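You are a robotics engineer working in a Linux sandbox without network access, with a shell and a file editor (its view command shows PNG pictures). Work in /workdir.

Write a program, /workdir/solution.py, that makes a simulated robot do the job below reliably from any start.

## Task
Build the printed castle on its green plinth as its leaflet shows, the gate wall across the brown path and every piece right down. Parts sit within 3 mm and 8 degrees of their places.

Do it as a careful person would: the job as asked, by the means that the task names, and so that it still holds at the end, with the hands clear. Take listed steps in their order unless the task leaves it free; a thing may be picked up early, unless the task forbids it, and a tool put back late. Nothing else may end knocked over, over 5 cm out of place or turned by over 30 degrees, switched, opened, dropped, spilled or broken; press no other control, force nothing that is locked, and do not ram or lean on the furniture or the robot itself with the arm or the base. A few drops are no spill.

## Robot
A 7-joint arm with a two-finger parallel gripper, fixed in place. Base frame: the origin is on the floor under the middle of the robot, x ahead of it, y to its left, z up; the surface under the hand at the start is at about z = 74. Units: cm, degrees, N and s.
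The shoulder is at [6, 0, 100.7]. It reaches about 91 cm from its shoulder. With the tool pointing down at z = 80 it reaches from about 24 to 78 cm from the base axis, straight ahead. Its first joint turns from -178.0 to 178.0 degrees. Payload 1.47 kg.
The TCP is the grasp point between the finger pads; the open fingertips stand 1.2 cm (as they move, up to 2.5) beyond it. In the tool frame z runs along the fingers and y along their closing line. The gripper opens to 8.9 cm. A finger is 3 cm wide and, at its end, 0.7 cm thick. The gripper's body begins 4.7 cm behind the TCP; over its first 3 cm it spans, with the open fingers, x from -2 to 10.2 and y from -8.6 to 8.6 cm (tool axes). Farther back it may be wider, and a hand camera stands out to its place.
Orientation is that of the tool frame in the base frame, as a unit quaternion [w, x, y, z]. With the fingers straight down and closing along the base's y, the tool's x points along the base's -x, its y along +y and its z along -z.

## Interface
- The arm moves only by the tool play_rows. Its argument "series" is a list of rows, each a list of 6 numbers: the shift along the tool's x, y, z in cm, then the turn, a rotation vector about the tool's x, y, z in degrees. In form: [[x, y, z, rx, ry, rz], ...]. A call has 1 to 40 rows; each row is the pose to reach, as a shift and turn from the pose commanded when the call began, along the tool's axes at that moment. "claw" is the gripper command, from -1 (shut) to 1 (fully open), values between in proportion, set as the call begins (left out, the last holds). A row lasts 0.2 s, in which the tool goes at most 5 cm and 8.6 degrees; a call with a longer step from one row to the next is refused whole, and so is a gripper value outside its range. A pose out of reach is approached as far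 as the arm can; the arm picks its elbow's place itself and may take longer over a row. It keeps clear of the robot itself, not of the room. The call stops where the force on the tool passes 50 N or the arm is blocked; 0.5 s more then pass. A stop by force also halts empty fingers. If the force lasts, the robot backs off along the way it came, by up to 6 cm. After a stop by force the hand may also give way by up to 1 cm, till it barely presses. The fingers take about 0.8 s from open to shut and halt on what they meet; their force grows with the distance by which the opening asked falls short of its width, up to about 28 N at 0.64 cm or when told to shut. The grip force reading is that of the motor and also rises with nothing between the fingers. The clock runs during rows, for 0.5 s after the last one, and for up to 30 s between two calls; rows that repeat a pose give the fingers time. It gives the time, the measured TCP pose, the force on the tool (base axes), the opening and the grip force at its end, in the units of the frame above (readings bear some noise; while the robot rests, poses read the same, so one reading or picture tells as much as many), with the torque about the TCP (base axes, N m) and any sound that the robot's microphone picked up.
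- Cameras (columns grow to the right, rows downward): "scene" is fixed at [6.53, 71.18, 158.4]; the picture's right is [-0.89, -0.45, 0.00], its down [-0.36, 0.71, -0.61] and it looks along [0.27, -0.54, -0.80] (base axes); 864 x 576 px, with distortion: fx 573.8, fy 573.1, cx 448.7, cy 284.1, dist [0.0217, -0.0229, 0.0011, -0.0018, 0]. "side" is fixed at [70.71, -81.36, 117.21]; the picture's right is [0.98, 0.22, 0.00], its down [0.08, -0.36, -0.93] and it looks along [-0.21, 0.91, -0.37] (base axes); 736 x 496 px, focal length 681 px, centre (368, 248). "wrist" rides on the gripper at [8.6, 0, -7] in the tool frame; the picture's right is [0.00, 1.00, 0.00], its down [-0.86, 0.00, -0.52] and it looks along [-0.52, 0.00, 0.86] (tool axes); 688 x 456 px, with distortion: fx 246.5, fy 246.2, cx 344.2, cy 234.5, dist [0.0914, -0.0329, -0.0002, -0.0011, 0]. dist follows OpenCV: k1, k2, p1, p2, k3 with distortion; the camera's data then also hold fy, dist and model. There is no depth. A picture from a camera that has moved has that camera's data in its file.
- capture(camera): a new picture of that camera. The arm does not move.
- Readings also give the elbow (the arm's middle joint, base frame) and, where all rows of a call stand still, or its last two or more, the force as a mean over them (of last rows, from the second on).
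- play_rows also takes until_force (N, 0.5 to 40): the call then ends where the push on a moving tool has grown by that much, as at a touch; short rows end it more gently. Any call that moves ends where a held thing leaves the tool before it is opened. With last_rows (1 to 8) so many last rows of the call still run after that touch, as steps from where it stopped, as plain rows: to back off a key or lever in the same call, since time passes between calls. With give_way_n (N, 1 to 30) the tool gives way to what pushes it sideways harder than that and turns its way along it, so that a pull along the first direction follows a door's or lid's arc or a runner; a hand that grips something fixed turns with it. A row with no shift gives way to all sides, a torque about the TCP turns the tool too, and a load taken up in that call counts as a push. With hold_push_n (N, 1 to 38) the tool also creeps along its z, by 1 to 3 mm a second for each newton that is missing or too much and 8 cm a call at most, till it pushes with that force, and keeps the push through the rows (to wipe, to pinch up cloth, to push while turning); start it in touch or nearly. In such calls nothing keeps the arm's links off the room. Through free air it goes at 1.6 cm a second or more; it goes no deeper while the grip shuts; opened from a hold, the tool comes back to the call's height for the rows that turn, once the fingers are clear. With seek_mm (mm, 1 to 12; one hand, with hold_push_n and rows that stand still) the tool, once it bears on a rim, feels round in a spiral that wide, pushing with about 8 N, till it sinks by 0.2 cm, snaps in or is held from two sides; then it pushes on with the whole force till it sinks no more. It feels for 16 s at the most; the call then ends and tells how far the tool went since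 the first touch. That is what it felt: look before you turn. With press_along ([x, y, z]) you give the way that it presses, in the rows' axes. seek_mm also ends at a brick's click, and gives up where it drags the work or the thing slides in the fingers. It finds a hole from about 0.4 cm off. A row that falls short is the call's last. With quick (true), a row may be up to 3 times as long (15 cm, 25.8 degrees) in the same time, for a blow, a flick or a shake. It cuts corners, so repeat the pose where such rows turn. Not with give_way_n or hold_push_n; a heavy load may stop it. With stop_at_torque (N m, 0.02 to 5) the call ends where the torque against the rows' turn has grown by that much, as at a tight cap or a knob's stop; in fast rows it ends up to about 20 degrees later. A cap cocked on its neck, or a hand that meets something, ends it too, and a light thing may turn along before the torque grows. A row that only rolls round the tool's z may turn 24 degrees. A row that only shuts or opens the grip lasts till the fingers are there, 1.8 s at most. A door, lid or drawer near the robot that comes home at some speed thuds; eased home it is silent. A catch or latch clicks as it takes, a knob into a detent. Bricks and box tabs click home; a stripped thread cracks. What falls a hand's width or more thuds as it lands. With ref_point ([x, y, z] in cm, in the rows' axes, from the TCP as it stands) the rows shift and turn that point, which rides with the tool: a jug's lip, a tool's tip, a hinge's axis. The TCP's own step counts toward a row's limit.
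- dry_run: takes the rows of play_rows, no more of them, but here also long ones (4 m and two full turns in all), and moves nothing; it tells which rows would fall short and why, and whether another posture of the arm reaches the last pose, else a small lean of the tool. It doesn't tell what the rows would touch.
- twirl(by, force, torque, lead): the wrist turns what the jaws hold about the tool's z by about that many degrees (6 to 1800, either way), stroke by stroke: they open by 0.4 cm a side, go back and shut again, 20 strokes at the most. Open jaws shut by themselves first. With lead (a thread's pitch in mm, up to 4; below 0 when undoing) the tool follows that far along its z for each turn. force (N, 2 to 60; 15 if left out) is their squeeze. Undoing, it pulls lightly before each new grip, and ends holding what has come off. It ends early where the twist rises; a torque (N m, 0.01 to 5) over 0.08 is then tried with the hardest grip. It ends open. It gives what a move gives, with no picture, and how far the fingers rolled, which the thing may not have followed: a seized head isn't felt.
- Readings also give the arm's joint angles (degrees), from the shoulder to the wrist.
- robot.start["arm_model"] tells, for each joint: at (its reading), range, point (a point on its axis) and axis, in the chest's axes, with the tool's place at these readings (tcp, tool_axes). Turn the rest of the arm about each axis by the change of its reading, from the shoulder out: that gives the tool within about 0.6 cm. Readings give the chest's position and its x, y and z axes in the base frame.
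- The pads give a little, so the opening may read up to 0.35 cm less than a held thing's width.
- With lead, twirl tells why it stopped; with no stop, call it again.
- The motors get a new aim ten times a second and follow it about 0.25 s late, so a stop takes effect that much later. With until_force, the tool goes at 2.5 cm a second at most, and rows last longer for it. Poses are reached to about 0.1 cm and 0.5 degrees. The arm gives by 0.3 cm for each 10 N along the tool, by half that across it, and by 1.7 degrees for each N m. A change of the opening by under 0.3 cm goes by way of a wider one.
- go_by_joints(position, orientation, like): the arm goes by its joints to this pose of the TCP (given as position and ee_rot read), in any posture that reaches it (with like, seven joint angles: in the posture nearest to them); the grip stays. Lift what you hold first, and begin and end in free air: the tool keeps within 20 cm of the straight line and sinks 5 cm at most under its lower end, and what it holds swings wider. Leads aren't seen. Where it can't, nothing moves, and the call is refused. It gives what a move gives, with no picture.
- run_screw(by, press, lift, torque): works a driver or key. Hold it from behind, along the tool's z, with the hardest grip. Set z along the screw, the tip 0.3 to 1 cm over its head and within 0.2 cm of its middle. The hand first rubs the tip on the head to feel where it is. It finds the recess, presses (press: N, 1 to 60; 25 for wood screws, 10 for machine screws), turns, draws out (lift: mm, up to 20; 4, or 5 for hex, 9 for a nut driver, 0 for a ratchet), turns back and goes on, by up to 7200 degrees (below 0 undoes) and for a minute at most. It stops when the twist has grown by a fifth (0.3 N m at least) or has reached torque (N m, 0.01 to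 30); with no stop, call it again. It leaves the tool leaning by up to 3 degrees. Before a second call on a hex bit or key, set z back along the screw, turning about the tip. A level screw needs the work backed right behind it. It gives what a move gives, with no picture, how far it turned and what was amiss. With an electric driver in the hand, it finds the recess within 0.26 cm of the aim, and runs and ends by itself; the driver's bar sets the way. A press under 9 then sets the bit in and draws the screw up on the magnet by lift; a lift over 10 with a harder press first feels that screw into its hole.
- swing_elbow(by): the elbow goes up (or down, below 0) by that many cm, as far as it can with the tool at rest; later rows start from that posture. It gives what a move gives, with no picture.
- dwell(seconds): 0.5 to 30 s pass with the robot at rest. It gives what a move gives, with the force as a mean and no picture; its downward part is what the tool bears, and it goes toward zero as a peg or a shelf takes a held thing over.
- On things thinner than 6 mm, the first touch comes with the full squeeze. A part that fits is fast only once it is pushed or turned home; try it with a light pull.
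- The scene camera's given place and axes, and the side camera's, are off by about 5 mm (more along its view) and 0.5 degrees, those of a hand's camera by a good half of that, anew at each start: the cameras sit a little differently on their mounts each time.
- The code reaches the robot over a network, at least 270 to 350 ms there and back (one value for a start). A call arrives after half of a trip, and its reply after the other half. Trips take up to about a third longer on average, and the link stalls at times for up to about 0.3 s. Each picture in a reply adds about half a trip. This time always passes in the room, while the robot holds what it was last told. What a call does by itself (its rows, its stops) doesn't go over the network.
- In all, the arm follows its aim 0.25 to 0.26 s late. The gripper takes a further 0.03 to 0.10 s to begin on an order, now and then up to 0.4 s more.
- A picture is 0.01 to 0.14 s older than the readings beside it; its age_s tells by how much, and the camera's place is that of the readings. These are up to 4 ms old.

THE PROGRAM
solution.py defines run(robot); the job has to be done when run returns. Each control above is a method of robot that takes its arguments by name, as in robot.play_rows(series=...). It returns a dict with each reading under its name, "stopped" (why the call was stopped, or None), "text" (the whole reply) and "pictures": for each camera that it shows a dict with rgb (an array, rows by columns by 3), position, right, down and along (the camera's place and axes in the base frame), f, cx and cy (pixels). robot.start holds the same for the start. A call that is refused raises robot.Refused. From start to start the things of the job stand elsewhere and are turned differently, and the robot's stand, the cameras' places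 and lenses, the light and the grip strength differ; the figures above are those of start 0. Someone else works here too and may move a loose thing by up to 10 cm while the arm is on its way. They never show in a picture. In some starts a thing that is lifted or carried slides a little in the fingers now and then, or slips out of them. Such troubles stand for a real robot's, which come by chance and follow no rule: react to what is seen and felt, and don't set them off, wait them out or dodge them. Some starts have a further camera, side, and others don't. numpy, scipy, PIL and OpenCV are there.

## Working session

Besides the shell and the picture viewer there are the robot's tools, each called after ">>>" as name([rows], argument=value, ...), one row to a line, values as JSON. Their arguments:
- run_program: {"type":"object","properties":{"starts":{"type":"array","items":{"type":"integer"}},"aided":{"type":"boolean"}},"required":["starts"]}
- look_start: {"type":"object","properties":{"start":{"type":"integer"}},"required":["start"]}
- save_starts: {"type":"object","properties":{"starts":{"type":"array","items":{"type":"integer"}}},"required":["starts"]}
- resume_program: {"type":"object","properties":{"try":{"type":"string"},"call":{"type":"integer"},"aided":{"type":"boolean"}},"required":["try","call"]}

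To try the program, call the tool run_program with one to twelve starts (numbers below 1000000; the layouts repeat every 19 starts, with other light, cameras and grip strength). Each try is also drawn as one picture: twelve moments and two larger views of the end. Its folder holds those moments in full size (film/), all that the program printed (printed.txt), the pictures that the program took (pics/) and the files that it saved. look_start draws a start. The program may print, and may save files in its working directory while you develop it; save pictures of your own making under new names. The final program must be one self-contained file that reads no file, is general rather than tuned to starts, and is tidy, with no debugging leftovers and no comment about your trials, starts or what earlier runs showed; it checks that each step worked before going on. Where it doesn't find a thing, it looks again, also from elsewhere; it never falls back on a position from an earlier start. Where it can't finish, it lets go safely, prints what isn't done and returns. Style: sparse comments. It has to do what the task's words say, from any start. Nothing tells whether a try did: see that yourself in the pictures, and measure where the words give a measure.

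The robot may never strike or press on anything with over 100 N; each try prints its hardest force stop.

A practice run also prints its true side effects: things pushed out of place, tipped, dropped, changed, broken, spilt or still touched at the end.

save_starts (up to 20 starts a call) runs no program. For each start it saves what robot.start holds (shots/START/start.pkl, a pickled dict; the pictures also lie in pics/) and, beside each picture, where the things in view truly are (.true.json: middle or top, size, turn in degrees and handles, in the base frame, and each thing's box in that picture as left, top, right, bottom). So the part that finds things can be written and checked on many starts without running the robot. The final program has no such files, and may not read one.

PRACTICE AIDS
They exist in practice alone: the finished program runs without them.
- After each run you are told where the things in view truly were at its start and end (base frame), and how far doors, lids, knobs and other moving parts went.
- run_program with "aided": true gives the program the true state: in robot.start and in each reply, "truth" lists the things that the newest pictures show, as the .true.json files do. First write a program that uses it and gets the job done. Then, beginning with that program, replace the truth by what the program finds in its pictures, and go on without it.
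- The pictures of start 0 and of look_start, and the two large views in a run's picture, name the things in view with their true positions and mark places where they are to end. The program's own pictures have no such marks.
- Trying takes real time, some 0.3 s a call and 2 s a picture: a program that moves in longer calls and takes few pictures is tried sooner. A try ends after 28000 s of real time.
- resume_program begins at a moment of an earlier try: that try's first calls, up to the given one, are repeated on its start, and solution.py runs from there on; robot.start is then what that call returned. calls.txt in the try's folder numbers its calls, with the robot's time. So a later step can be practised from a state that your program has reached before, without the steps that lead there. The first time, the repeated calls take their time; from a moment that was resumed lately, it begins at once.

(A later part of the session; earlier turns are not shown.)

```bash
cd /workdir; ls; ls dev dev/src; wc -l dev/src/*.py; cat dev/mk.sh; cat dev/src/a_head.py dev/src/b_parts.py
```

```text
__pycache__
dev
pics
runs
shots
solution.py
start0
v
dev:
base0.py
cal.pkl
dims.py
e1.py
e2.py
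e3.py
e4.py
e5.py
found0.pkl
found1.pkl
found2.pkl
found3.pkl
found4.pkl
found5.pkl
found6.pkl
found7.pkl
found8.pkl
found9.pkl
geo.py
lib.py
mk.sh
src
sum.sh
tr.sh
trace.py
view.py

dev/src:
a_head.py
b_parts.py
c_vision.py
d_search.py
e_arm.py
f_plan.py
g_scene.py
h_build.py
  103 dev/src/a_head.py
  187 dev/src/b_parts.py
  264 dev/src/c_vision.py
  252 dev/src/d_search.py
  132 dev/src/e_arm.py
  199 dev/src/f_plan.py
  185 dev/src/g_scene.py
  204 dev/src/h_build.py
 1526 total
#!/bin/bash
cd /workdir
cat dev/src/[a-y]_*.py dev/trace.py $1 > solution.py
python3 -m py_compile solution.py && wc -l solution.py
"""Builds the printed castle on its plinth, step by step as its leaflet shows.

The hand camera finds the parts by colour and shape and measures them by fitting
their edges. Units are cm, degrees and N.
"""
import collections
import functools
import heapq
import itertools
from dataclasses import dataclass

import cv2
import numpy as np
from scipy import ndimage
from scipy.spatial import cKDTree
from scipy.spatial.transform import Rotation

TABLE_Z = 74.0
FULL_OPENING = 8.87
UP = np.array([0.0, 0.0, 1.0])


# ---------------------------------------------------------------- geometry

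def rot(vector):
    """Rotation matrix of a rotation vector in degrees."""
    return cv2.Rodrigues(np.radians(np.asarray(vector, float)))[0]


def rotvec(R):
    return Rotation.from_matrix(R).as_rotvec(degrees=True)


def rot_z(angle):
    return rot([0, 0, angle])


def unit(v):
    return v / (np.linalg.norm(v, axis=-1, keepdims=True) + 1e-12)


def wrap(angle, period=360.0):
    return (angle + period / 2) % period - period / 2


def heading(v):
    return float(np.degrees(np.arctan2(v[1], v[0])))


def along(angle, length=1.0):
    return rot_z(angle)[:, 0] * length


class Pose:
    def __init__(self, R=None, t=(0, 0, 0)):
        self.R = np.eye(3) if R is None else R
        self.t = np.array(t, float)

    def __mul__(self, other):
        R = self.R @ other.R
        return Pose(1.5 * R - 0.5 * R @ R.T @ R, self.R @ other.t + self.t)  # kept orthonormal

    def __call__(self, points):
        return np.asarray(points, float) @ self.R.T + self.t

    def local(self, points):
        return (np.asarray(points, float) - self.t) @ self.R

    def inv(self):
        return Pose(self.R.T, -self.t @ self.R)

    def shifted(self, d):
        return Pose(self.R, self.t + d)

    def raised(self, dz):
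        return self.shifted(UP * dz)

    def at_height(self, z):
        return self.raised(z - self.t[2])

    @property
    def yaw(self):
        return heading(self.R[:, 0] if abs(self.R[2, 0]) < 0.8 else np.cross(self.R[:, 1], UP))

    @property
    def tilt(self):
        return float(np.degrees(np.arccos(np.clip(self.R[2, 2], -1, 1))))


def flat(x, y, z, yaw=0.0):
    return Pose(rot_z(yaw), [x, y, z])


def tool_axes(yaw, pitch=0.0):
    """Fingers down, the camera's side towards yaw; a positive pitch raises the camera."""
    return rot_z(yaw) @ np.diag([1.0, -1.0, -1.0]) @ rot([0, pitch, 0])


def tool_angles(R):
    yaw = heading(R[:, 1]) + 90
    return yaw, float(np.degrees(np.arctan2(R[:, 2] @ along(yaw), -R[2, 2])))


# ---------------------------------------------------------------- shapes

def circle(r, n=24):
    return arc(r, 0, 360 - 360 / n, n)


def arc(r, first, last, n):
    a = np.radians(np.linspace(first, last, n))
    return r * np.c_[np.cos(a), np.sin(a)]


def rect(a, b=None, x=0.0, y=0.0):
    b = a if b is None else b
    return np.array([[a, -b], [a, b], [-a, b], [-a, -b]]) + [x, y]


def turned(outline, angle):
    return outline @ rot_z(angle)[:2, :2].T


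def fourfold(quarter):
    return np.vstack([turned(quarter, 90 * k) for k in range(4)])


def loft(*levels):
    return [np.c_[outline, np.full(len(outline), z)] for outline, z in levels]


def prism(outline, bottom, top):
    return loft((outline, bottom), (outline, top))


def peg(profile, r, z, height=0.8, at=(0, 0)):
    return loft((profile(r) + at, z), (profile(r) + at, z + height - 0.15),
                (profile(r - 0.15) + at, z + height))


class Shape:
    """A solid made of lofts, each a stack of outlines."""

    def __init__(self, lofts):
        edges, faces = [], []
        for rings in lofts:
            normals = []
            for a, b in zip(rings, rings[1:]):
                a2, b2 = np.roll(a, -1, 0), np.roll(b, -1, 0)
                normals.append(unit(np.cross(b2 - a, b - a2)))
                faces += [np.stack([a, a2, b2], 1), np.stack([a, b2, b], 1)]
                edges.append(np.stack([a, b, np.roll(normals[-1], 1, 0), normals[-1]], 1))
            axis = np.tile(unit(rings[-1].mean(0) - rings[0].mean(0)), (len(rings[0]), 1))
            for ring, below, above in zip(rings, [-axis] + normals, normals + [axis]):
                edges.append(np.stack([ring, np.roll(ring, -1, 0), below, above], 1))
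            for ring in (rings[0], rings[-1]):
                middle = np.tile(ring.mean(0), (len(ring), 1))
                faces.append(np.stack([ring, np.roll(ring, -1, 0), middle], 1))
        self.edges, self.faces = np.vstack(edges), np.vstack(faces)
        self.sharp = (self.edges[:, 2] * self.edges[:, 3]).sum(1) < 0.85
        self.corners = np.vstack([ring for rings in lofts for ring in rings])
        self.splits = np.cumsum([sum(map(len, rings)) for rings in lofts])[:-1]
        self.middle = (self.corners.min(0) + self.corners.max(0)) / 2
        self.radius = np.linalg.norm(self.corners - self.middle, axis=1).max()
        self.height = self.corners[:, 2].max()

    def skin(self):
        """Points all over the surface."""
        spacing = max(0.5, self.radius / 20)
        points = []
        for face in self.faces:
            n = int(np.linalg.norm(face - np.roll(face, 1, 0), axis=1).max() / spacing) + 1
            shares = [(i, j, n - i - j) for i in range(n + 1) for j in range(n + 1 - i)]
            points.append(np.array(shares) @ face / n)
        points = np.vstack([self.corners] + points)
        return points[np.unique(np.round(points / spacing), axis=0, return_index=True)[1]]

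    def hides(self, eye, points):
        rays = points - eye
        length = np.linalg.norm(rays, axis=1)
        near = np.linalg.norm(np.cross(self.middle - eye, rays), axis=1) < self.radius * length
        if near.any():
            a, b, c = np.moveaxis(self.faces - eye, 1, 0)
            sides = np.cross(a, b), np.cross(b, c), np.cross(c, a)
            volume = (sides[0] * c).sum(1)
            u, v, w = (rays[near] @ (side.T * np.sign(volume)) for side in sides)
            before = (u + v + w) * (1 - 0.06 / length[near, None]) > np.abs(volume)
            near[near] = ((u >= 0) & (v >= 0) & (w >= 0) & before).any(1)
        return near


@dataclass(eq=False)
class Kind:
    name: str
    colours: tuple
    period: float           # the turn after which it looks the same
    shape: Shape
    width: float = 0.0      # between the fingers
    tips: float = 0.0       # height of the fingertips over its foot
    grip_period: float = 0  # the turn between two ways to grip it; 0 if it is round
    depth: float = 0.8      # how far it goes onto its seat

    def rests(self):
        """The ways in which it can lie on the bench, upright first."""
        return [Pose()]


CORNERS = [(7.5, 7.5), (-7.5, 7.5), (-7.5, -7.5), (7.5, -7.5)]
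TOWER_OUTLINE = fourfold(np.vstack([[[1.55, -0.34], [1.55, 0.34]], arc(2.2, 8.9, 81.1, 6)]))
WALL_SHAPE = Shape(
    [prism(rect(5.24, 0.7), 0, 4.4)]
    + [prism(rect(0.31, 0.28, x), 0, 4.4) for x in (-5.55, 5.55)]
    + [prism(rect(0.5, 0.7, x), 4.4, 5.2) for x in (-4, -2, 0, 2, 4)])

PLINTH = Kind("plinth", ("green",), 90, Shape(
    [prism(fourfold(arc(2, 0, 90, 7) + 8.6), 0, 1.6), peg(rect, 1.2, 1.6, 1.0)]
    + [peg(rect, 0.9, 1.6, 1.0, at) for at in CORNERS]))
TOWER = Kind("tower", ("grey", "white"), 90, Shape(
    [prism(TOWER_OUTLINE, 0, 7), peg(circle, 1.0, 7)]), 4.4, 3.2, 0, 1.0)
WALL = Kind("wall", ("grey", "white", "brown"), 180, WALL_SHAPE, 1.4, 2.0, 180, 7.0)
KEEP = Kind("keep", ("grey", "white"), 90, Shape(
    [prism(rect(2.6), 0, 6.6), peg(rect, 1.0, 6.6)]), 5.2, 3.5, 90, 1.0)
BATTLEMENT = Kind("battlement", ("white", "cream"), 45, Shape(
    [loft((circle(2.2), 0), (circle(2.7), 0.65), (circle(2.7), 1.5)), peg(circle, 0.8, 1.5)]
    + [prism(turned(rect(0.19, 0.49, 2.46), 45 * k), 1.5, 2.2) for k in range(8)]), 5.4, 0.35)
TURRET = Kind("turret", ("blue",), 90, Shape(
    [loft((circle(1.8), 0), (circle(1.8), 2.4), (circle(0.12), 6))]), 3.6, 1.05)
STOREY = Kind("storey", ("cream", "white", "timber"), 90, Shape(
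    [prism(rect(2.3), 0, 3.7), peg(rect, 0.8, 3.7)]), 4.6, 0.8, 90)
ROOF = Kind("roof", ("red",), 90, Shape(
    [loft((rect(2.6), 0), (rect(2.6), 1.1), (rect(0.8), 4)), peg(circle, 0.35, 4, 0.85)]),
    5.2, 0.2, 90, 0.85)
FLAG = Kind("flag", ("yellow",), 360, Shape(
    [prism(circle(0.75), 0, 1.6), prism(circle(0.2, 12), 1.6, 4.9),
     [np.array([[0.2, y, 3.35], [0.2, y, 4.65], [2.2, y, 4.0]]) for y in (-0.07, 0.07)]]),
    1.5, 0.3, 180, 0.85)
SHEET = fourfold(np.c_[np.ones(6), np.arange(-1, 1, 1 / 3)]) * [21, 15] + [0, 15]
LEAFLET = Kind("leaflet", ("white", "grey", "cream"), 360, Shape(
    [[Pose(rot([60, 0, 0]), [0, 0, 0.6])(ring) for ring in prism(SHEET, -0.1, 0)]]))
LEAFLET_FOOT = Kind("leaflet", LEAFLET.colours, 180, Shape([prism(rect(21, 2.5), 0, 1)]))


@dataclass(eq=False)
class Part:
    kind: Kind
    pose: Pose
    door: float = 0.0  # evidence that a wall is the gate wall

    @property
    def middle(self):
        return self.pose(self.kind.shape.middle)

    @property
    def skin(self):
        return self.pose(self.kind.shape.skin)

    def hides(self, eye, points):
        return self.kind.shape.hides(self.pose.local(eye), self.pose.local(points))


def finger_reach(opening):
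    """How far the fingertips stand beyond the TCP."""
    return np.sqrt(5.5 ** 2 - (opening / 2 - 0.89) ** 2) - 3.0


def hand_boxes(opening, inner=None):
    """The hand as boxes (low and high corner, tool frame); inner extends the fingers inwards."""
    y, z = opening / 2, finger_reach(opening)
    y0, z0 = (y, z) if inner is None else (inner / 2, finger_reach(inner))
    finger = np.array([[[-1.5, y0, z - 1.25], [1.5, y + 0.7, z0]],
                       [[-1.5, y0, z - 4.0], [1.5, y + 1.35, z0 - 1.25]],
                       [[-1.6, y + 0.2, z - 5.4], [1.6, y + 2.0, z - 3.9]],
                       [[-1.6, y, z - 7.0], [1.6, y + 3.3, z - 4.9]],
                       [[-1.9, y, z - 10.0], [1.9, min(y + 5, 8.6), z - 6.3]]])
    body = [[[-2.2, -5.2, -8], [2.2, 5.2, -4.7]], [[-3.8, -5.2, -16], [3.8, 5.2, -7]],
            [[-6.2, -3, -12], [-3, 3, -8]], [[7.2, -1.6, -10], [10.8, 1.6, -6.3]],
            [[3, -1.6, -14], [9.5, 1.6, -9]], [[-5, -5, -30], [5, 5, -16]]]
    return np.concatenate([finger, np.sort(finger * [1, -1, 1], axis=1), body])


def fingers(opening, tool):
    """What the hand camera sees of the hand, a little enlarged."""
    lofts = []
    for low, high in hand_boxes(opening)[:11] + [[-0.1] * 3, [0.1] * 3]:
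        lofts.append(prism(rect(*(high - low)[:2] / 2, *(high + low)[:2] / 2), low[2], high[2]))
    return Part(Kind("hand", (), 360, Shape(lofts)), tool)
```

```bash
cd /workdir; cat dev/src/c_vision.py
```

```text
# ---------------------------------------------------------------- pictures

HAND_CAMERA = Pose(np.array([[0, 1, 0], [-0.856, 0, -0.517], [-0.517, 0, 0.856]]).T, [8.6, 0, -7])
BODY_ROWS = 44  # the gripper's body fills the picture's last rows

TINT_AXES = np.float32([[-0.45, 0.89, 0], [-0.44, -1.34, 1], [0.89, 0.45, 0]])
# Name, share, mean tint and its spread.
COLOURS = [
    ("wood", 5, (0, 0, 0.02), (0.025, 0.015, 0.08)),
    ("wood", 2, (-0.04, 0.01, -0.25), (0.04, 0.02, 0.2)),
    ("wood", 1, (0, 0.02, -1.3), (0.08, 0.05, 0.35)),
    ("grey", 0.2, (0.13, 0, -0.88), (0.1, 0.035, 0.3)),
    ("grey", 0.4, (0.14, -0.01, -0.46), (0.056, 0.027, 0.18)),
    ("grey", 0.8, (0.3, 0.02, -0.2), (0.055, 0.025, 0.18)),
    ("white", 0.7, (0.24, 0, 0.2), (0.04, 0.02, 0.12)),
    ("white", 0.15, (0.1, -0.01, -0.15), (0.06, 0.022, 0.18)),
    ("cream", 0.2, (0.15, -0.03, 0.22), (0.04, 0.02, 0.14)),
    ("blue", 0.3, (0.63, -0.06, -0.84), (0.14, 0.06, 0.24)),
    ("red", 0.2, (-0.2, 0.5, -0.95), (0.13, 0.09, 0.22)),
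    ("yellow", 0.1, (-0.75, -0.32, -0.13), (0.24, 0.1, 0.22)),
    ("green", 1, (0.09, -0.37, -0.12), (0.04, 0.045, 0.14)),
    ("brown", 0.1, (-0.22, 0.16, -0.8), (0.1, 0.05, 0.25)),
]


class View:
    """A picture of the hand camera, with the camera's pose."""

    def __init__(self, picture, opening, mount):
        u, _, vt = np.linalg.svd(np.c_[picture["right"], picture["down"], picture["along"]])
        self.reading = Pose(u @ vt, picture["position"])
        self.camera = self.reading * mount
        self.tool = self.reading * HAND_CAMERA.inv()
        self.hand = fingers(opening, self.tool)
        self.focal = np.array([picture["f"], picture.get("fy", picture["f"])])
        self.centre = np.array([picture["cx"], picture["cy"]])
        self.dist = np.array(picture.get("dist", [0] * 5), float)
        self.rgb = picture["rgb"].astype(np.float32)
        self.size = np.array(self.rgb.shape[1::-1])
        self.tones = self.rgb @ np.float32([[1 / 3, 1.5, 0.5], [1 / 3, -1.5, 0.5], [1 / 3, 0, -1]])

    def tint(self):
        """Coolness, redness and log brightness of each pixel, less those of the bench near it."""
        tone = np.log(cv2.GaussianBlur(self.rgb, (0, 0), 0.7) + 4) @ TINT_AXES
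        small = tone[::8, ::8]
        warm = small[(abs(small[..., 0] + 0.4) < 0.25) & (abs(small[..., 1]) < 0.15)]
        warm = warm if len(warm) > 50 else small.reshape(-1, 3)
        bench = np.median(warm[warm[:, 2] > np.percentile(warm[:, 2], 90) - 0.45], axis=0)
        local = bench
        for _ in range(3):
            wood = np.float32((abs(small - local) < (0.08, 0.05, 0.3)).all(2))[..., None]
            sums = cv2.GaussianBlur(np.dstack([wood * small, wood]), (0, 0), 7)
            local = (sums[..., :3] + 0.02 * bench) / (sums[..., 3:] + 0.02)
        return tone - cv2.resize(local, tone.shape[1::-1])

    def colours(self):
        """For each colour, how likely each pixel has it."""
        tint = np.moveaxis(self.tint, 2, 0).copy()
        maps = {}
        for name, share, mean, spread in COLOURS:
            gap = sum(((t - m) / s) ** 2 for t, m, s in zip(tint, mean, spread))
            maps[name] = maps.get(name, 0) + share / float(np.prod(spread)) * (1 + gap / 9) ** -6
        total = sum(maps.values()) + 0.05
        panel = cv2.morphologyEx(tint[2], cv2.MORPH_CLOSE, np.ones((7, 7)))
        beams = np.float32((panel - tint[2] > 0.25) & (panel > -0.6))
        maps["timber"] = maps["wood"] * cv2.morphologyEx(beams, cv2.MORPH_CLOSE, np.ones((15, 15)))
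        maps["wood"] = maps["wood"] - maps["timber"]
        return {name: np.uint8(255 * m / total) for name, m in maps.items()}

    def grain(self):
        """The edges' directions (as doubled angles) times their saturated strength."""
        smooth = cv2.GaussianBlur(self.tones, (0, 0), 0.8)
        x, y = (cv2.Sobel(smooth, -1, *d) / 8 / (smooth[..., :1] + 20) for d in ((1, 0), (0, 1)))
        xx, yy, xy = (x * x).sum(2), (y * y).sum(2), (x * y).sum(2)
        return np.dstack([xx - yy, 2 * xy]) / (xx + yy + 0.04 ** 2)[..., None]

    def share(self, names):
        return sum(self.colours[name] / np.float32(255) for name in names)

    def project(self, points):
        q = self.camera.local(points)
        x, y = q[:, :2].T / np.maximum(q[:, 2], np.hypot(q[:, 0], q[:, 1]) / 10 + 1e-6)
        k1, k2, p1, p2, k3 = self.dist
        r2 = np.minimum(x * x + y * y, 3.5)
        gain = 1 + r2 * (k1 + r2 * (k2 + r2 * k3))
        return np.stack([x * gain + 2 * p1 * x * y + p2 * (r2 + 2 * x * x),
                         y * gain + 2 * p2 * x * y + p1 * (r2 + 2 * y * y)], 1) * self.focal + self.centre

    def inside(self, pixels, margin=4):
        return ((pixels > margin) & (pixels < self.size - (margin + 1, BODY_ROWS))).all(1)

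    def sees(self, point):
        point = np.reshape(point, (1, 3))
        return self.inside(self.project(point))[0] and not self.hand.hides(self.camera.t, point)[0]

    def outline(self, part):
        """The window of the picture that holds a part, and the part's mask in it."""
        shape = part.kind.shape
        pixels = self.project(part.pose(shape.corners))
        low = np.clip(pixels.min(0), 0, self.size - 1).astype(int)
        high = np.clip(pixels.max(0) + 2, low + 1, self.size).astype(int)
        mask = np.zeros((high - low)[::-1], np.uint8)
        for piece in np.split(((pixels - low) * 8).astype(np.int32), shape.splits):
            cv2.fillConvexPoly(mask, cv2.convexHull(piece), 1, shift=3)
        return np.s_[low[1]:high[1], low[0]:high[0]], mask > 0

    def cover(self, parts, margin=0):
        covered = np.zeros(self.size[::-1], np.uint8)
        for part in parts:
            if self.camera.local(part.middle)[2] > 0:
                window, mask = self.outline(part)
                covered[window] |= mask
        return cv2.dilate(covered, np.ones((2 * margin + 1,) * 2, np.uint8)) > 0


def edge_points(part, view, others):
    """Points on the edges of a part that the view shows, and the edges' directions."""
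    shape, eye = part.kind.shape, view.camera.t
    towards = part.pose.local(eye) - shape.edges[:, 0]
    first, second = ((towards * shape.edges[:, k]).sum(1) > 0 for k in (2, 3))
    edges = shape.edges[(first != second) | (first & second & shape.sharp)]
    a, b = part.pose(edges[:, 0]), part.pose(edges[:, 1])
    length = np.linalg.norm(view.project(a) - view.project(b), axis=1)
    counts = np.clip(np.round(length / 3), length > 0.8, 50).astype(int)
    index = np.repeat(np.arange(len(a)), counts)
    share = (np.arange(len(index)) - (np.cumsum(counts) - counts)[index] + 0.5) / counts[index]
    points = a[index] + (b - a)[index] * share[:, None]
    seen = view.inside(view.project(points)) & (view.camera.local(points)[:, 2] > 3)
    for other in [view.hand, part] + [p for p in others if p is not part]:
        if seen.any():
            seen[seen] = ~other.hides(eye, points[seen])
    return points[seen], unit(b - a)[index[seen]]


def edge_pixels(view, points, directions):
    """The points' pixels, how these move per cm, and the edges' directions in the picture."""
    pixels = view.project(points)
    slopes = np.stack([view.project(points + 1e-3 * a) - pixels for a in np.eye(3)], 2) / 1e-3
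    return pixels, slopes, unit(np.einsum("nij,nj->ni", slopes, directions))


def edge_offsets(view, points, directions, reach):
    """For each point: pixels to the picture's edge, its weight, and pixels per cm of motion."""
    pixels, slopes, tangent = edge_pixels(view, points, directions)
    normal = tangent[:, ::-1] * [1, -1]
    steps = np.arange(-reach - 1.5, reach + 1.6, 0.5)
    profile = 0
    for side in (-1, 0, 1):
        at = np.float32((pixels + side * tangent)[:, None] + steps[:, None] * normal[:, None])
        profile += cv2.remap(view.tones, at, None, cv2.INTER_CUBIC, borderMode=cv2.BORDER_REPLICATE) / 3
    contrast = np.linalg.norm(profile[:, 2:] - profile[:, :-2], axis=2)
    contrast /= profile[:, :, 0].mean(1, keepdims=True) + 20
    before, here, after = contrast[:, :-2], contrast[:, 1:-1], contrast[:, 2:]
    steps = steps[2:-2]
    score = ((here >= after) & (here > before)) * np.minimum(here, 0.12)
    score = score * np.exp(-0.5 * (steps / (0.6 * reach)) ** 2)
    best = np.arange(len(points)), score.argmax(1)
    a, b, c = before[best], here[best], after[best]
    offset = steps[best[1]] + np.clip(0.25 * (a - c) / np.minimum(a - 2 * b + c, -1e-6), -0.5, 0.5)
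    weight = np.clip((b - 0.015) / 0.04, 0, 1) * (score[best] > 0)
    weight *= np.clip(1 - (offset / reach) ** 2, 0, 1) ** 2
    return offset, weight, np.einsum("ni,nij->nj", normal, slopes)


def twist_rows(frame, points, slopes):
    """Pixels per cm and per degree of a motion along and about the frame's axes."""
    return np.c_[slopes @ frame.R, np.radians(np.cross(points - frame.t, slopes)) @ frame.R]


def twist(x):
    return Pose(rot(x[3:]), x[:3])


ON_BENCH = (1, 1, 0, 0, 0, 15)
FINE = (2.5, 1.5, 1.5)
COARSE = (5, 4) + FINE
WIDE = (18, 14, 11, 9, 7, 6) + COARSE


def fit(parts, views, others=(), freedom=ON_BENCH, frame=None, reaches=COARSE, emphasis=None):
    """Moves parts as one body onto their edges in the views.

    freedom is how far they may be off, along and about the axes of frame. Returns the motion,
    the share of the edges that was found, and the number of edge points in view.
    """
    frame = frame or Pose(None, parts[0].pose.t)
    spread = np.maximum(freedom, 1e-4)
    x, starts, others = np.zeros(6), [p.pose for p in parts], [*parts, *others]
    motion, found, count = Pose(), 0.0, 0
    for turn, reach in enumerate(reaches):
        if turn % 2 == 0:
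            edges = [(p, v, *edge_points(p, v, others)) for p in parts for v in views]
            sampled = motion
        H, g, found, count = np.diag(spread ** -2.0), -x / spread ** 2, 0.0, 0
        since = motion * sampled.inv()
        for part, view, points, directions in edges:
            if len(points):
                points = since(points)
                offset, weight, slopes = edge_offsets(view, points, directions @ since.R.T, reach)
                J = twist_rows(Pose(frame.R, motion(frame.t)), points, slopes)
                found, count = found + weight.sum(), count + len(weight)
                weight = weight * (emphasis or {}).get(part, 1.0) / 4
                H, g = H + J.T @ (J * weight[:, None]), g + J.T @ (weight * offset)
        x += np.linalg.solve(H, g)
        motion = frame * twist(x) * frame.inv()
        for part, start in zip(parts, starts):
            part.pose = motion * start
    return motion, found / max(count, 1), count


def scan(part, views, others, span, turn, frame=None):
    """Moves a part to where most of its edges meet the pictures' own.

    It shifts by up to span in the frame's x and y, and turns by up to turn about its z.
    """
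    if not views:
        return
    shape, start = part.kind.shape, part.pose
    frame = frame or Pose(None, start.t)
    step = 0.006 * np.mean([np.linalg.norm(view.camera.t - part.middle) for view in views])
    line = np.linspace(-span, span, min(2 * int(span / step) + 1, 25))
    grid = np.array(list(itertools.product(line, line))) @ frame.R[:, :2].T
    count = min(int(np.radians(turn) * min(shape.radius, 3 if turn > 20 else 20) / step), 8)
    results = []
    for angle in np.linspace(-turn, turn, 2 * count + 1) if count else [0]:
        part.pose = frame * Pose(rot_z(angle)) * frame.inv() * start
        total, points_seen = np.zeros(len(grid)), 20
        for view in views:
            points, directions = edge_points(part, view, others)
            if len(points):
                pixels, slopes, tangent = edge_pixels(view, points, directions)
                at = np.float32(pixels[:, None] + grid @ slopes.transpose(0, 2, 1))
                x, y = tangent.T
                grain = cv2.remap(view.grain, at, None, cv2.INTER_LINEAR)
                total += (y * y - x * x) @ grain[..., 0] - (2 * x * y) @ grain[..., 1]
                points_seen += len(points)
        results.append((total.max() / points_seen, part.pose.shifted(grid[total.argmax()])))
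    part.pose = max(results, key=lambda result: result[0])[1]


def calibrate(plinth, views, others):
    """Finds how the camera sits on its mount, and the plinth's pose, from views all round."""
    spread = np.array([0.6] * 6 + [2, 2, 1e-4, 1e-4, 1e-4, 10])
    x, start = np.zeros(12), plinth.pose
    for reach in WIDE + FINE:
        H, g, found = np.diag(spread ** -2.0), -x / spread ** 2, []
        for view in views:
            points, directions = edge_points(plinth, view, others)
            if len(points):
                offset, weight, slopes = edge_offsets(view, points, directions, reach)
                J = np.c_[-twist_rows(view.camera, points, slopes),
                          twist_rows(plinth.pose, points, slopes)]
                H, g = H + J.T @ (J * weight[:, None]), g + J.T @ (weight * offset)
                found.extend(weight)
        x += np.linalg.solve(H, g)
        plinth.pose = start * twist(x[6:])
        for view in views:
            view.camera = view.reading * twist(x[:6])
    return twist(x[:6]), np.mean(found or [0])
```

```bash
cd /workdir; cat dev/src/d_search.py
```

```text
# ---------------------------------------------------------------- finding parts

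@functools.cache
def template(kind, rest, step):
    """Points within a resting part, and points just round it."""
    pose = kind.rests[rest]
    corners = pose(kind.shape.corners)
    span = np.abs(corners[:, :2]).max() + 3 * step
    line = np.arange(-span, span, step / 2)
    grid = np.stack(np.meshgrid(line, line, np.arange(0.4, corners[:, 2].max(), 1.6 * step)), -1)
    within = np.stack([Part(kind, pose).hides(UP * 500, grid[:, :, k].reshape(-1, 3))
                       for k in range(grid.shape[2])], -1).reshape(grid.shape[:3])
    near, far = (ndimage.binary_dilation(within, np.ones((3, 3, 1)), n) for n in (1, 4))
    pick = np.random.default_rng(0).permutation
    return pick(grid[within])[:150], pick(grid[far & ~near])[:150]


def evidence(view, kind):
    return view.share(kind.colours) - 1.5 * view.share(["wood"])


def hull(kind, views, masks, low, shape, step):
    """For each cell of a block of space, how much it looks like the kind in all views."""
    cells = low + np.indices(shape).reshape(3, -1).T * [step, step, 1.6 * step]
    total, seen = np.zeros(len(cells)), np.zeros(len(cells))
    for view, mask in zip(views, masks):
        pixels = view.project(cells)
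        index = np.nonzero(view.inside(pixels, 1))[0]
        u, v = np.round(pixels[index]).astype(int).T
        free = ~mask[v, u]
        total[index[free]] += evidence(view, kind)[v[free], u[free]]
        seen[index[free]] += 1
    return np.clip(total / np.maximum(seen, min(2, len(views))), -0.5, 1).reshape(shape)


def candidates(kind, views, masks, area, rests, level):
    """Rough poses at which the pictures' colours match the kind's shape, best first."""
    step = 0.5 if kind.shape.radius < 10 else 1.0
    low = np.array([*area[0], level + 0.4])
    shape = np.ceil((area[1] - area[0]) / step).astype(int)
    floor = hull(kind, views, masks, low + UP * 0.8, (*shape, 1), step)[..., 0]
    blobs, _ = ndimage.label(ndimage.binary_dilation(floor > 0.05, iterations=2))
    found = []
    for label, window in enumerate(ndimage.find_objects(blobs), 1):
        cells = np.argwhere(blobs == label)
        if floor[tuple(cells.T)].clip(0).sum() * step ** 2 < kind.shape.radius ** 2 / 30:
            continue
        pad = int(2 * kind.shape.radius / step) + 5
        corner = cells.min(0) - pad
        size = (*(np.ptp(cells, axis=0) + 2 * pad), int(kind.shape.height / (1.6 * step)) + 2)
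        space = hull(kind, views, masks, low + [*corner * step, 0], size, step)
        cells = np.c_[cells - corner, np.zeros(len(cells), int)]
        for rest in rests:
            inner, outer = template(kind, rest, step)
            turn = min(30, 60 * step / np.hypot(*inner[:, :2].T).max())
            yaws = np.arange(0, 360 if rest else kind.period, turn)
            scores = []
            for yaw in yaws:
                means = []
                for points in (inner, outer):
                    shifts = np.round((points @ rot_z(yaw).T - UP * 0.4) / [step, step, 1.6 * step])
                    strides = np.array([size[1] * size[2], size[2], 1])
                    index = (cells @ strides)[:, None] + (shifts.astype(int) @ strides)
                    means.append(space.take(index, mode="clip").mean(1))
                scores.append(means[0] - 0.7 * np.maximum(means[1], -0.3))
            best, scores = np.argmax(scores, 0), np.max(scores, 0)
            while scores.max() > 0.25:
                i = scores.argmax()
                x, y = low[:2] + (cells[i, :2] + corner) * step
                found.append((scores[i], flat(x, y, level, yaws[best[i]]) * kind.rests[rest]))
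                scores[np.linalg.norm(cells - cells[i], axis=1) < 6] = 0
    return sorted(found, key=lambda item: -item[0])


def fill(part, views, masks):
    """How well the colours within a part's outline suit it."""
    total = count = 0
    for view, mask in zip(views, masks):
        window, outline = view.outline(part)
        outline &= ~mask[window]
        total += (view.share(part.kind.colours)[window][outline]).sum()
        count += outline.sum()
    return total / max(count, 1)


def overlap(a, b):
    """Whether two parts claim the same room."""
    if np.linalg.norm(a.middle - b.middle) > a.kind.shape.radius + b.kind.shape.radius:
        return False
    for p, q in ((a, b), (b, a)):
        core = p.middle + 0.7 * (p.skin[::5] - p.middle)
        if (q.hides(q.middle + UP * 500, core) & q.hides(q.middle - UP * 500, core)).mean() > 0.1:
            return True
    return False


def nearest_views(part, views, count):
    showing = [view for view in views if view.sees(part.middle)]
    return sorted(showing, key=lambda view: np.linalg.norm(view.camera.t - part.middle))[:count]


def best_fit(part, starts, *args, **options):
    """Fits a part from several poses and keeps the best; returns the share of its edges found."""
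    results = []
    for part.pose in starts:
        _, edges, points = fit([part], *args, **options)
        results.append((edges * (points > 25), part.pose))
    edges, part.pose = max(results, key=lambda result: result[0])
    return edges


def locate(part, views, others, span=1.0):
    """Measures a loose part near its pose; returns the share of its edges that was found."""
    any_turn = part.kind in (TOWER, BATTLEMENT) and span > 0.5
    scan(part, views[:3], others, span, part.kind.period / 2 if any_turn else 12 * span)
    shifts = (0, -1, 1, -2, 2) if part.kind is WALL else (0,)  # its crenels repeat
    return best_fit(part, [part.pose * flat(x, 0, 0) for x in shifts], views, others, reaches=FINE)


def find(wanted, views, area, known, fallen=False, level=TABLE_Z):
    """Looks in an area for so many parts of each kind, apart from the known ones."""
    found = []
    for least in (0.62, 0.53):
        masks = [view.cover([view.hand, *known, *found], 2) for view in views]
        guesses = []
        for kind, count in wanted.items():
            if sum(part.kind is kind for part in found) < count:
                rests = range(len(kind.rests)) if fallen else [0]
                guesses += [(score, Part(kind, pose)) for score, pose in
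                            candidates(kind, views, masks, area, rests, level)[:30]]
        for score, part in sorted(guesses, key=lambda item: -item[0]):
            others = [*known, *found]
            if (sum(p.kind is part.kind for p in found) < wanted[part.kind]
                    and not any(overlap(part, other) for other in others)):
                edges = locate(part, nearest_views(part, views, 5), others)
                trace("candidate", part.kind.name, part.pose, score, edges, 0, fill(part, views, masks))
                if edges > least and fill(part, views, masks) > 0.35:
                    found.append(part)
    return found


def find_plinth(views, area):
    masks = [view.cover([view.hand], 2) for view in views]
    for score, pose in candidates(PLINTH, views, masks, area, [0], TABLE_Z)[:1]:
        if score > 0.6:
            plinth = Part(PLINTH, pose)
            fit([plinth], views, reaches=WIDE)
            return plinth
    return None


def find_leaflet(views, area, known):
    """The leaning leaflet, found by its lower edge and its white face; None if there is none."""
    masks = [view.cover([view.hand, *known], 2) for view in views]
    paper = [(2 * view.share(LEAFLET.colours) - 1 - view.share(["wood"])) * ~mask
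             for view, mask in zip(views, masks)]

    def whiteness(pose):
        outlines = [view.outline(Part(LEAFLET, pose)) for view in views]
        return sum((image[window][::3, ::3] * inside[::3, ::3]).sum()
                   for image, (window, inside) in zip(paper, outlines))

    guesses = [pose * flat(0, 0, 0, side) * flat(0, -2.5, 0) for side in (0, 180)
               for _, pose in candidates(LEAFLET_FOOT, views, masks, area, [0], TABLE_Z)[:40]]
    steps = np.array(list(itertools.product((0, -1, 1), repeat=3))) * [1, 1, 2]
    for pose in sorted(guesses, key=whiteness, reverse=True)[:3]:
        for size in (4, 4, 4, 2, 2, 1, 0.5):
            pose = max((pose * flat(x, y, 0, turn) for x, y, turn in size * steps), key=whiteness)
        leaflet = Part(LEAFLET, pose)
        near = sorted(views, key=lambda view: np.linalg.norm(view.camera.t - leaflet.middle))[:8]
        edges = fit([leaflet], near, known, (3, 3, 0, 0, 0, 15), reaches=WIDE)[1]
        trace("candidate", "leaflet", leaflet.pose, whiteness(pose) / 1e5, edges, 0, fill(leaflet, views, masks))
        if edges > 0.35 and fill(leaflet, views, masks) > 0.6:
            return leaflet
    return None


def tints_at(points, normal, part, views, others):
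    """Mean tint of a patch on a part, for each view that shows the patch."""
    result = []
    for view in views:
        pixels = view.project(points)
        seen = view.inside(pixels) & (unit(view.camera.t - points) @ normal > 0.2)
        for other in [view.hand, *others]:
            if other is not part:
                seen &= ~other.hides(view.camera.t, points)
        if seen.mean() > 0.6:
            u, v = np.round(pixels[seen]).astype(int).T
            result.append(view.tint[v, u].mean(0))
    return np.reshape(result, (-1, 3))


def path_side(plinth, views, others):
    """The quarter turn after which the path runs along the plinth's -y, or None."""
    patch = np.array([[x, -y, 1.6] for x in (-0.7, 0, 0.7) for y in range(4, 10)])
    redness = []
    for angle in (0, 90, 180, 270):
        tints = tints_at(plinth.pose(patch @ rot_z(angle).T), UP, plinth, views, others)
        redness.append(np.median(tints[:, 1]) if len(tints) else -1)
    return 90 * int(np.argmax(redness)) if max(redness) > -0.18 else None


def door_warmth(wall, views, others):
    """How much warmer than grey the middle of a wall's face looks, or None if it isn't shown."""
    tints = []
    for side in (-1, 1):
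        patch = np.array([[x, 0.7 * side, z] for x in (-0.6, 0, 0.6) for z in (0.8, 1.4, 2.0)])
        tints.extend(tints_at(wall.pose(patch), side * wall.pose.R[:, 1], wall, views, others))
    return float(np.median([red - cool for cool, red, _ in tints])) if tints else None


def face_windows(turret, views):
    """Turns a turret's pose so that its dark windows lie on its axes."""
    angles = np.arange(0, 360, 2)
    normals = arc(1, 0, 358, 180) @ turret.pose.R[:, :2].T
    darkness = np.zeros(45)
    for view in views:
        rings = [turret.pose(UP * z) + 1.8 * normals for z in (1.35, 1.55, 1.75)]
        blue = np.log(np.mean([cv2.remap(view.rgb[..., 2], np.float32(view.project(ring))[None], None,
                                         cv2.INTER_LINEAR)[0] for ring in rings], 0) + 4)
        blue = ndimage.uniform_filter1d(blue, 5, mode="wrap")
        dip = np.minimum(np.roll(blue, 7), np.roll(blue, -7)) - blue
        facing = (unit(view.camera.t - rings[1]) * normals).sum(1)
        seen = view.inside(view.project(rings[1])) & ~view.hand.hides(view.camera.t, rings[1])
        weight = seen * facing.clip(0) / np.linalg.norm(view.camera.t - turret.middle) ** 2
        darkness += (dip.clip(0) * weight).reshape(4, 45).sum(0)
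    turret.pose = turret.pose * Pose(rot_z(wrap(angles[darkness.argmax()], 90)))


def ground(views, area, known):
    """Spots well within the bench, and points on the low things of other jobs."""
    xs, ys = (np.arange(a, b, 0.7) for a, b in area.T)
    cells = np.array(list(itertools.product(xs, ys, [TABLE_Z + 0.3])))
    votes = np.zeros((3, len(cells)))
    for view in views:
        pixels = view.project(cells)
        index = np.nonzero(view.inside(pixels))[0]
        u, v = np.round(pixels[index]).astype(int).T
        free = ~view.cover([view.hand, *known], 4)[v, u]
        wood, bright = view.share(["wood", "timber"])[v, u], view.tint[v, u, 2] > -0.6
        votes[:, index] += free * np.array([np.ones(len(u)), wood * bright, (1 - wood) * bright])
    seen, bare, strewn = votes
    bench = bare > 0.6 * np.maximum(seen, 1)
    for part in known:
        if part.kind is not LEAFLET:
            bench |= np.linalg.norm((cells - part.middle)[:, :2], axis=1) < min(part.kind.shape.radius, 4) + 1
    bench = ndimage.binary_closing(bench.reshape(len(xs), -1), iterations=2)
    room = ndimage.distance_transform_edt(bench) * 0.7
    spots = cells.reshape(len(xs), -1, 3)[::3, ::3][room[::3, ::3] > 6.5]
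    rim = cv2.convexHull(np.float32([part.middle[:2] for part in known]))
    spots = spots[[cv2.pointPolygonTest(rim, (x, y), True) > -8 for x, y, _ in spots]]
    return spots - UP * 0.3, cells[strewn > 0.8 * np.maximum(seen, 2)] + UP * 1.5
```

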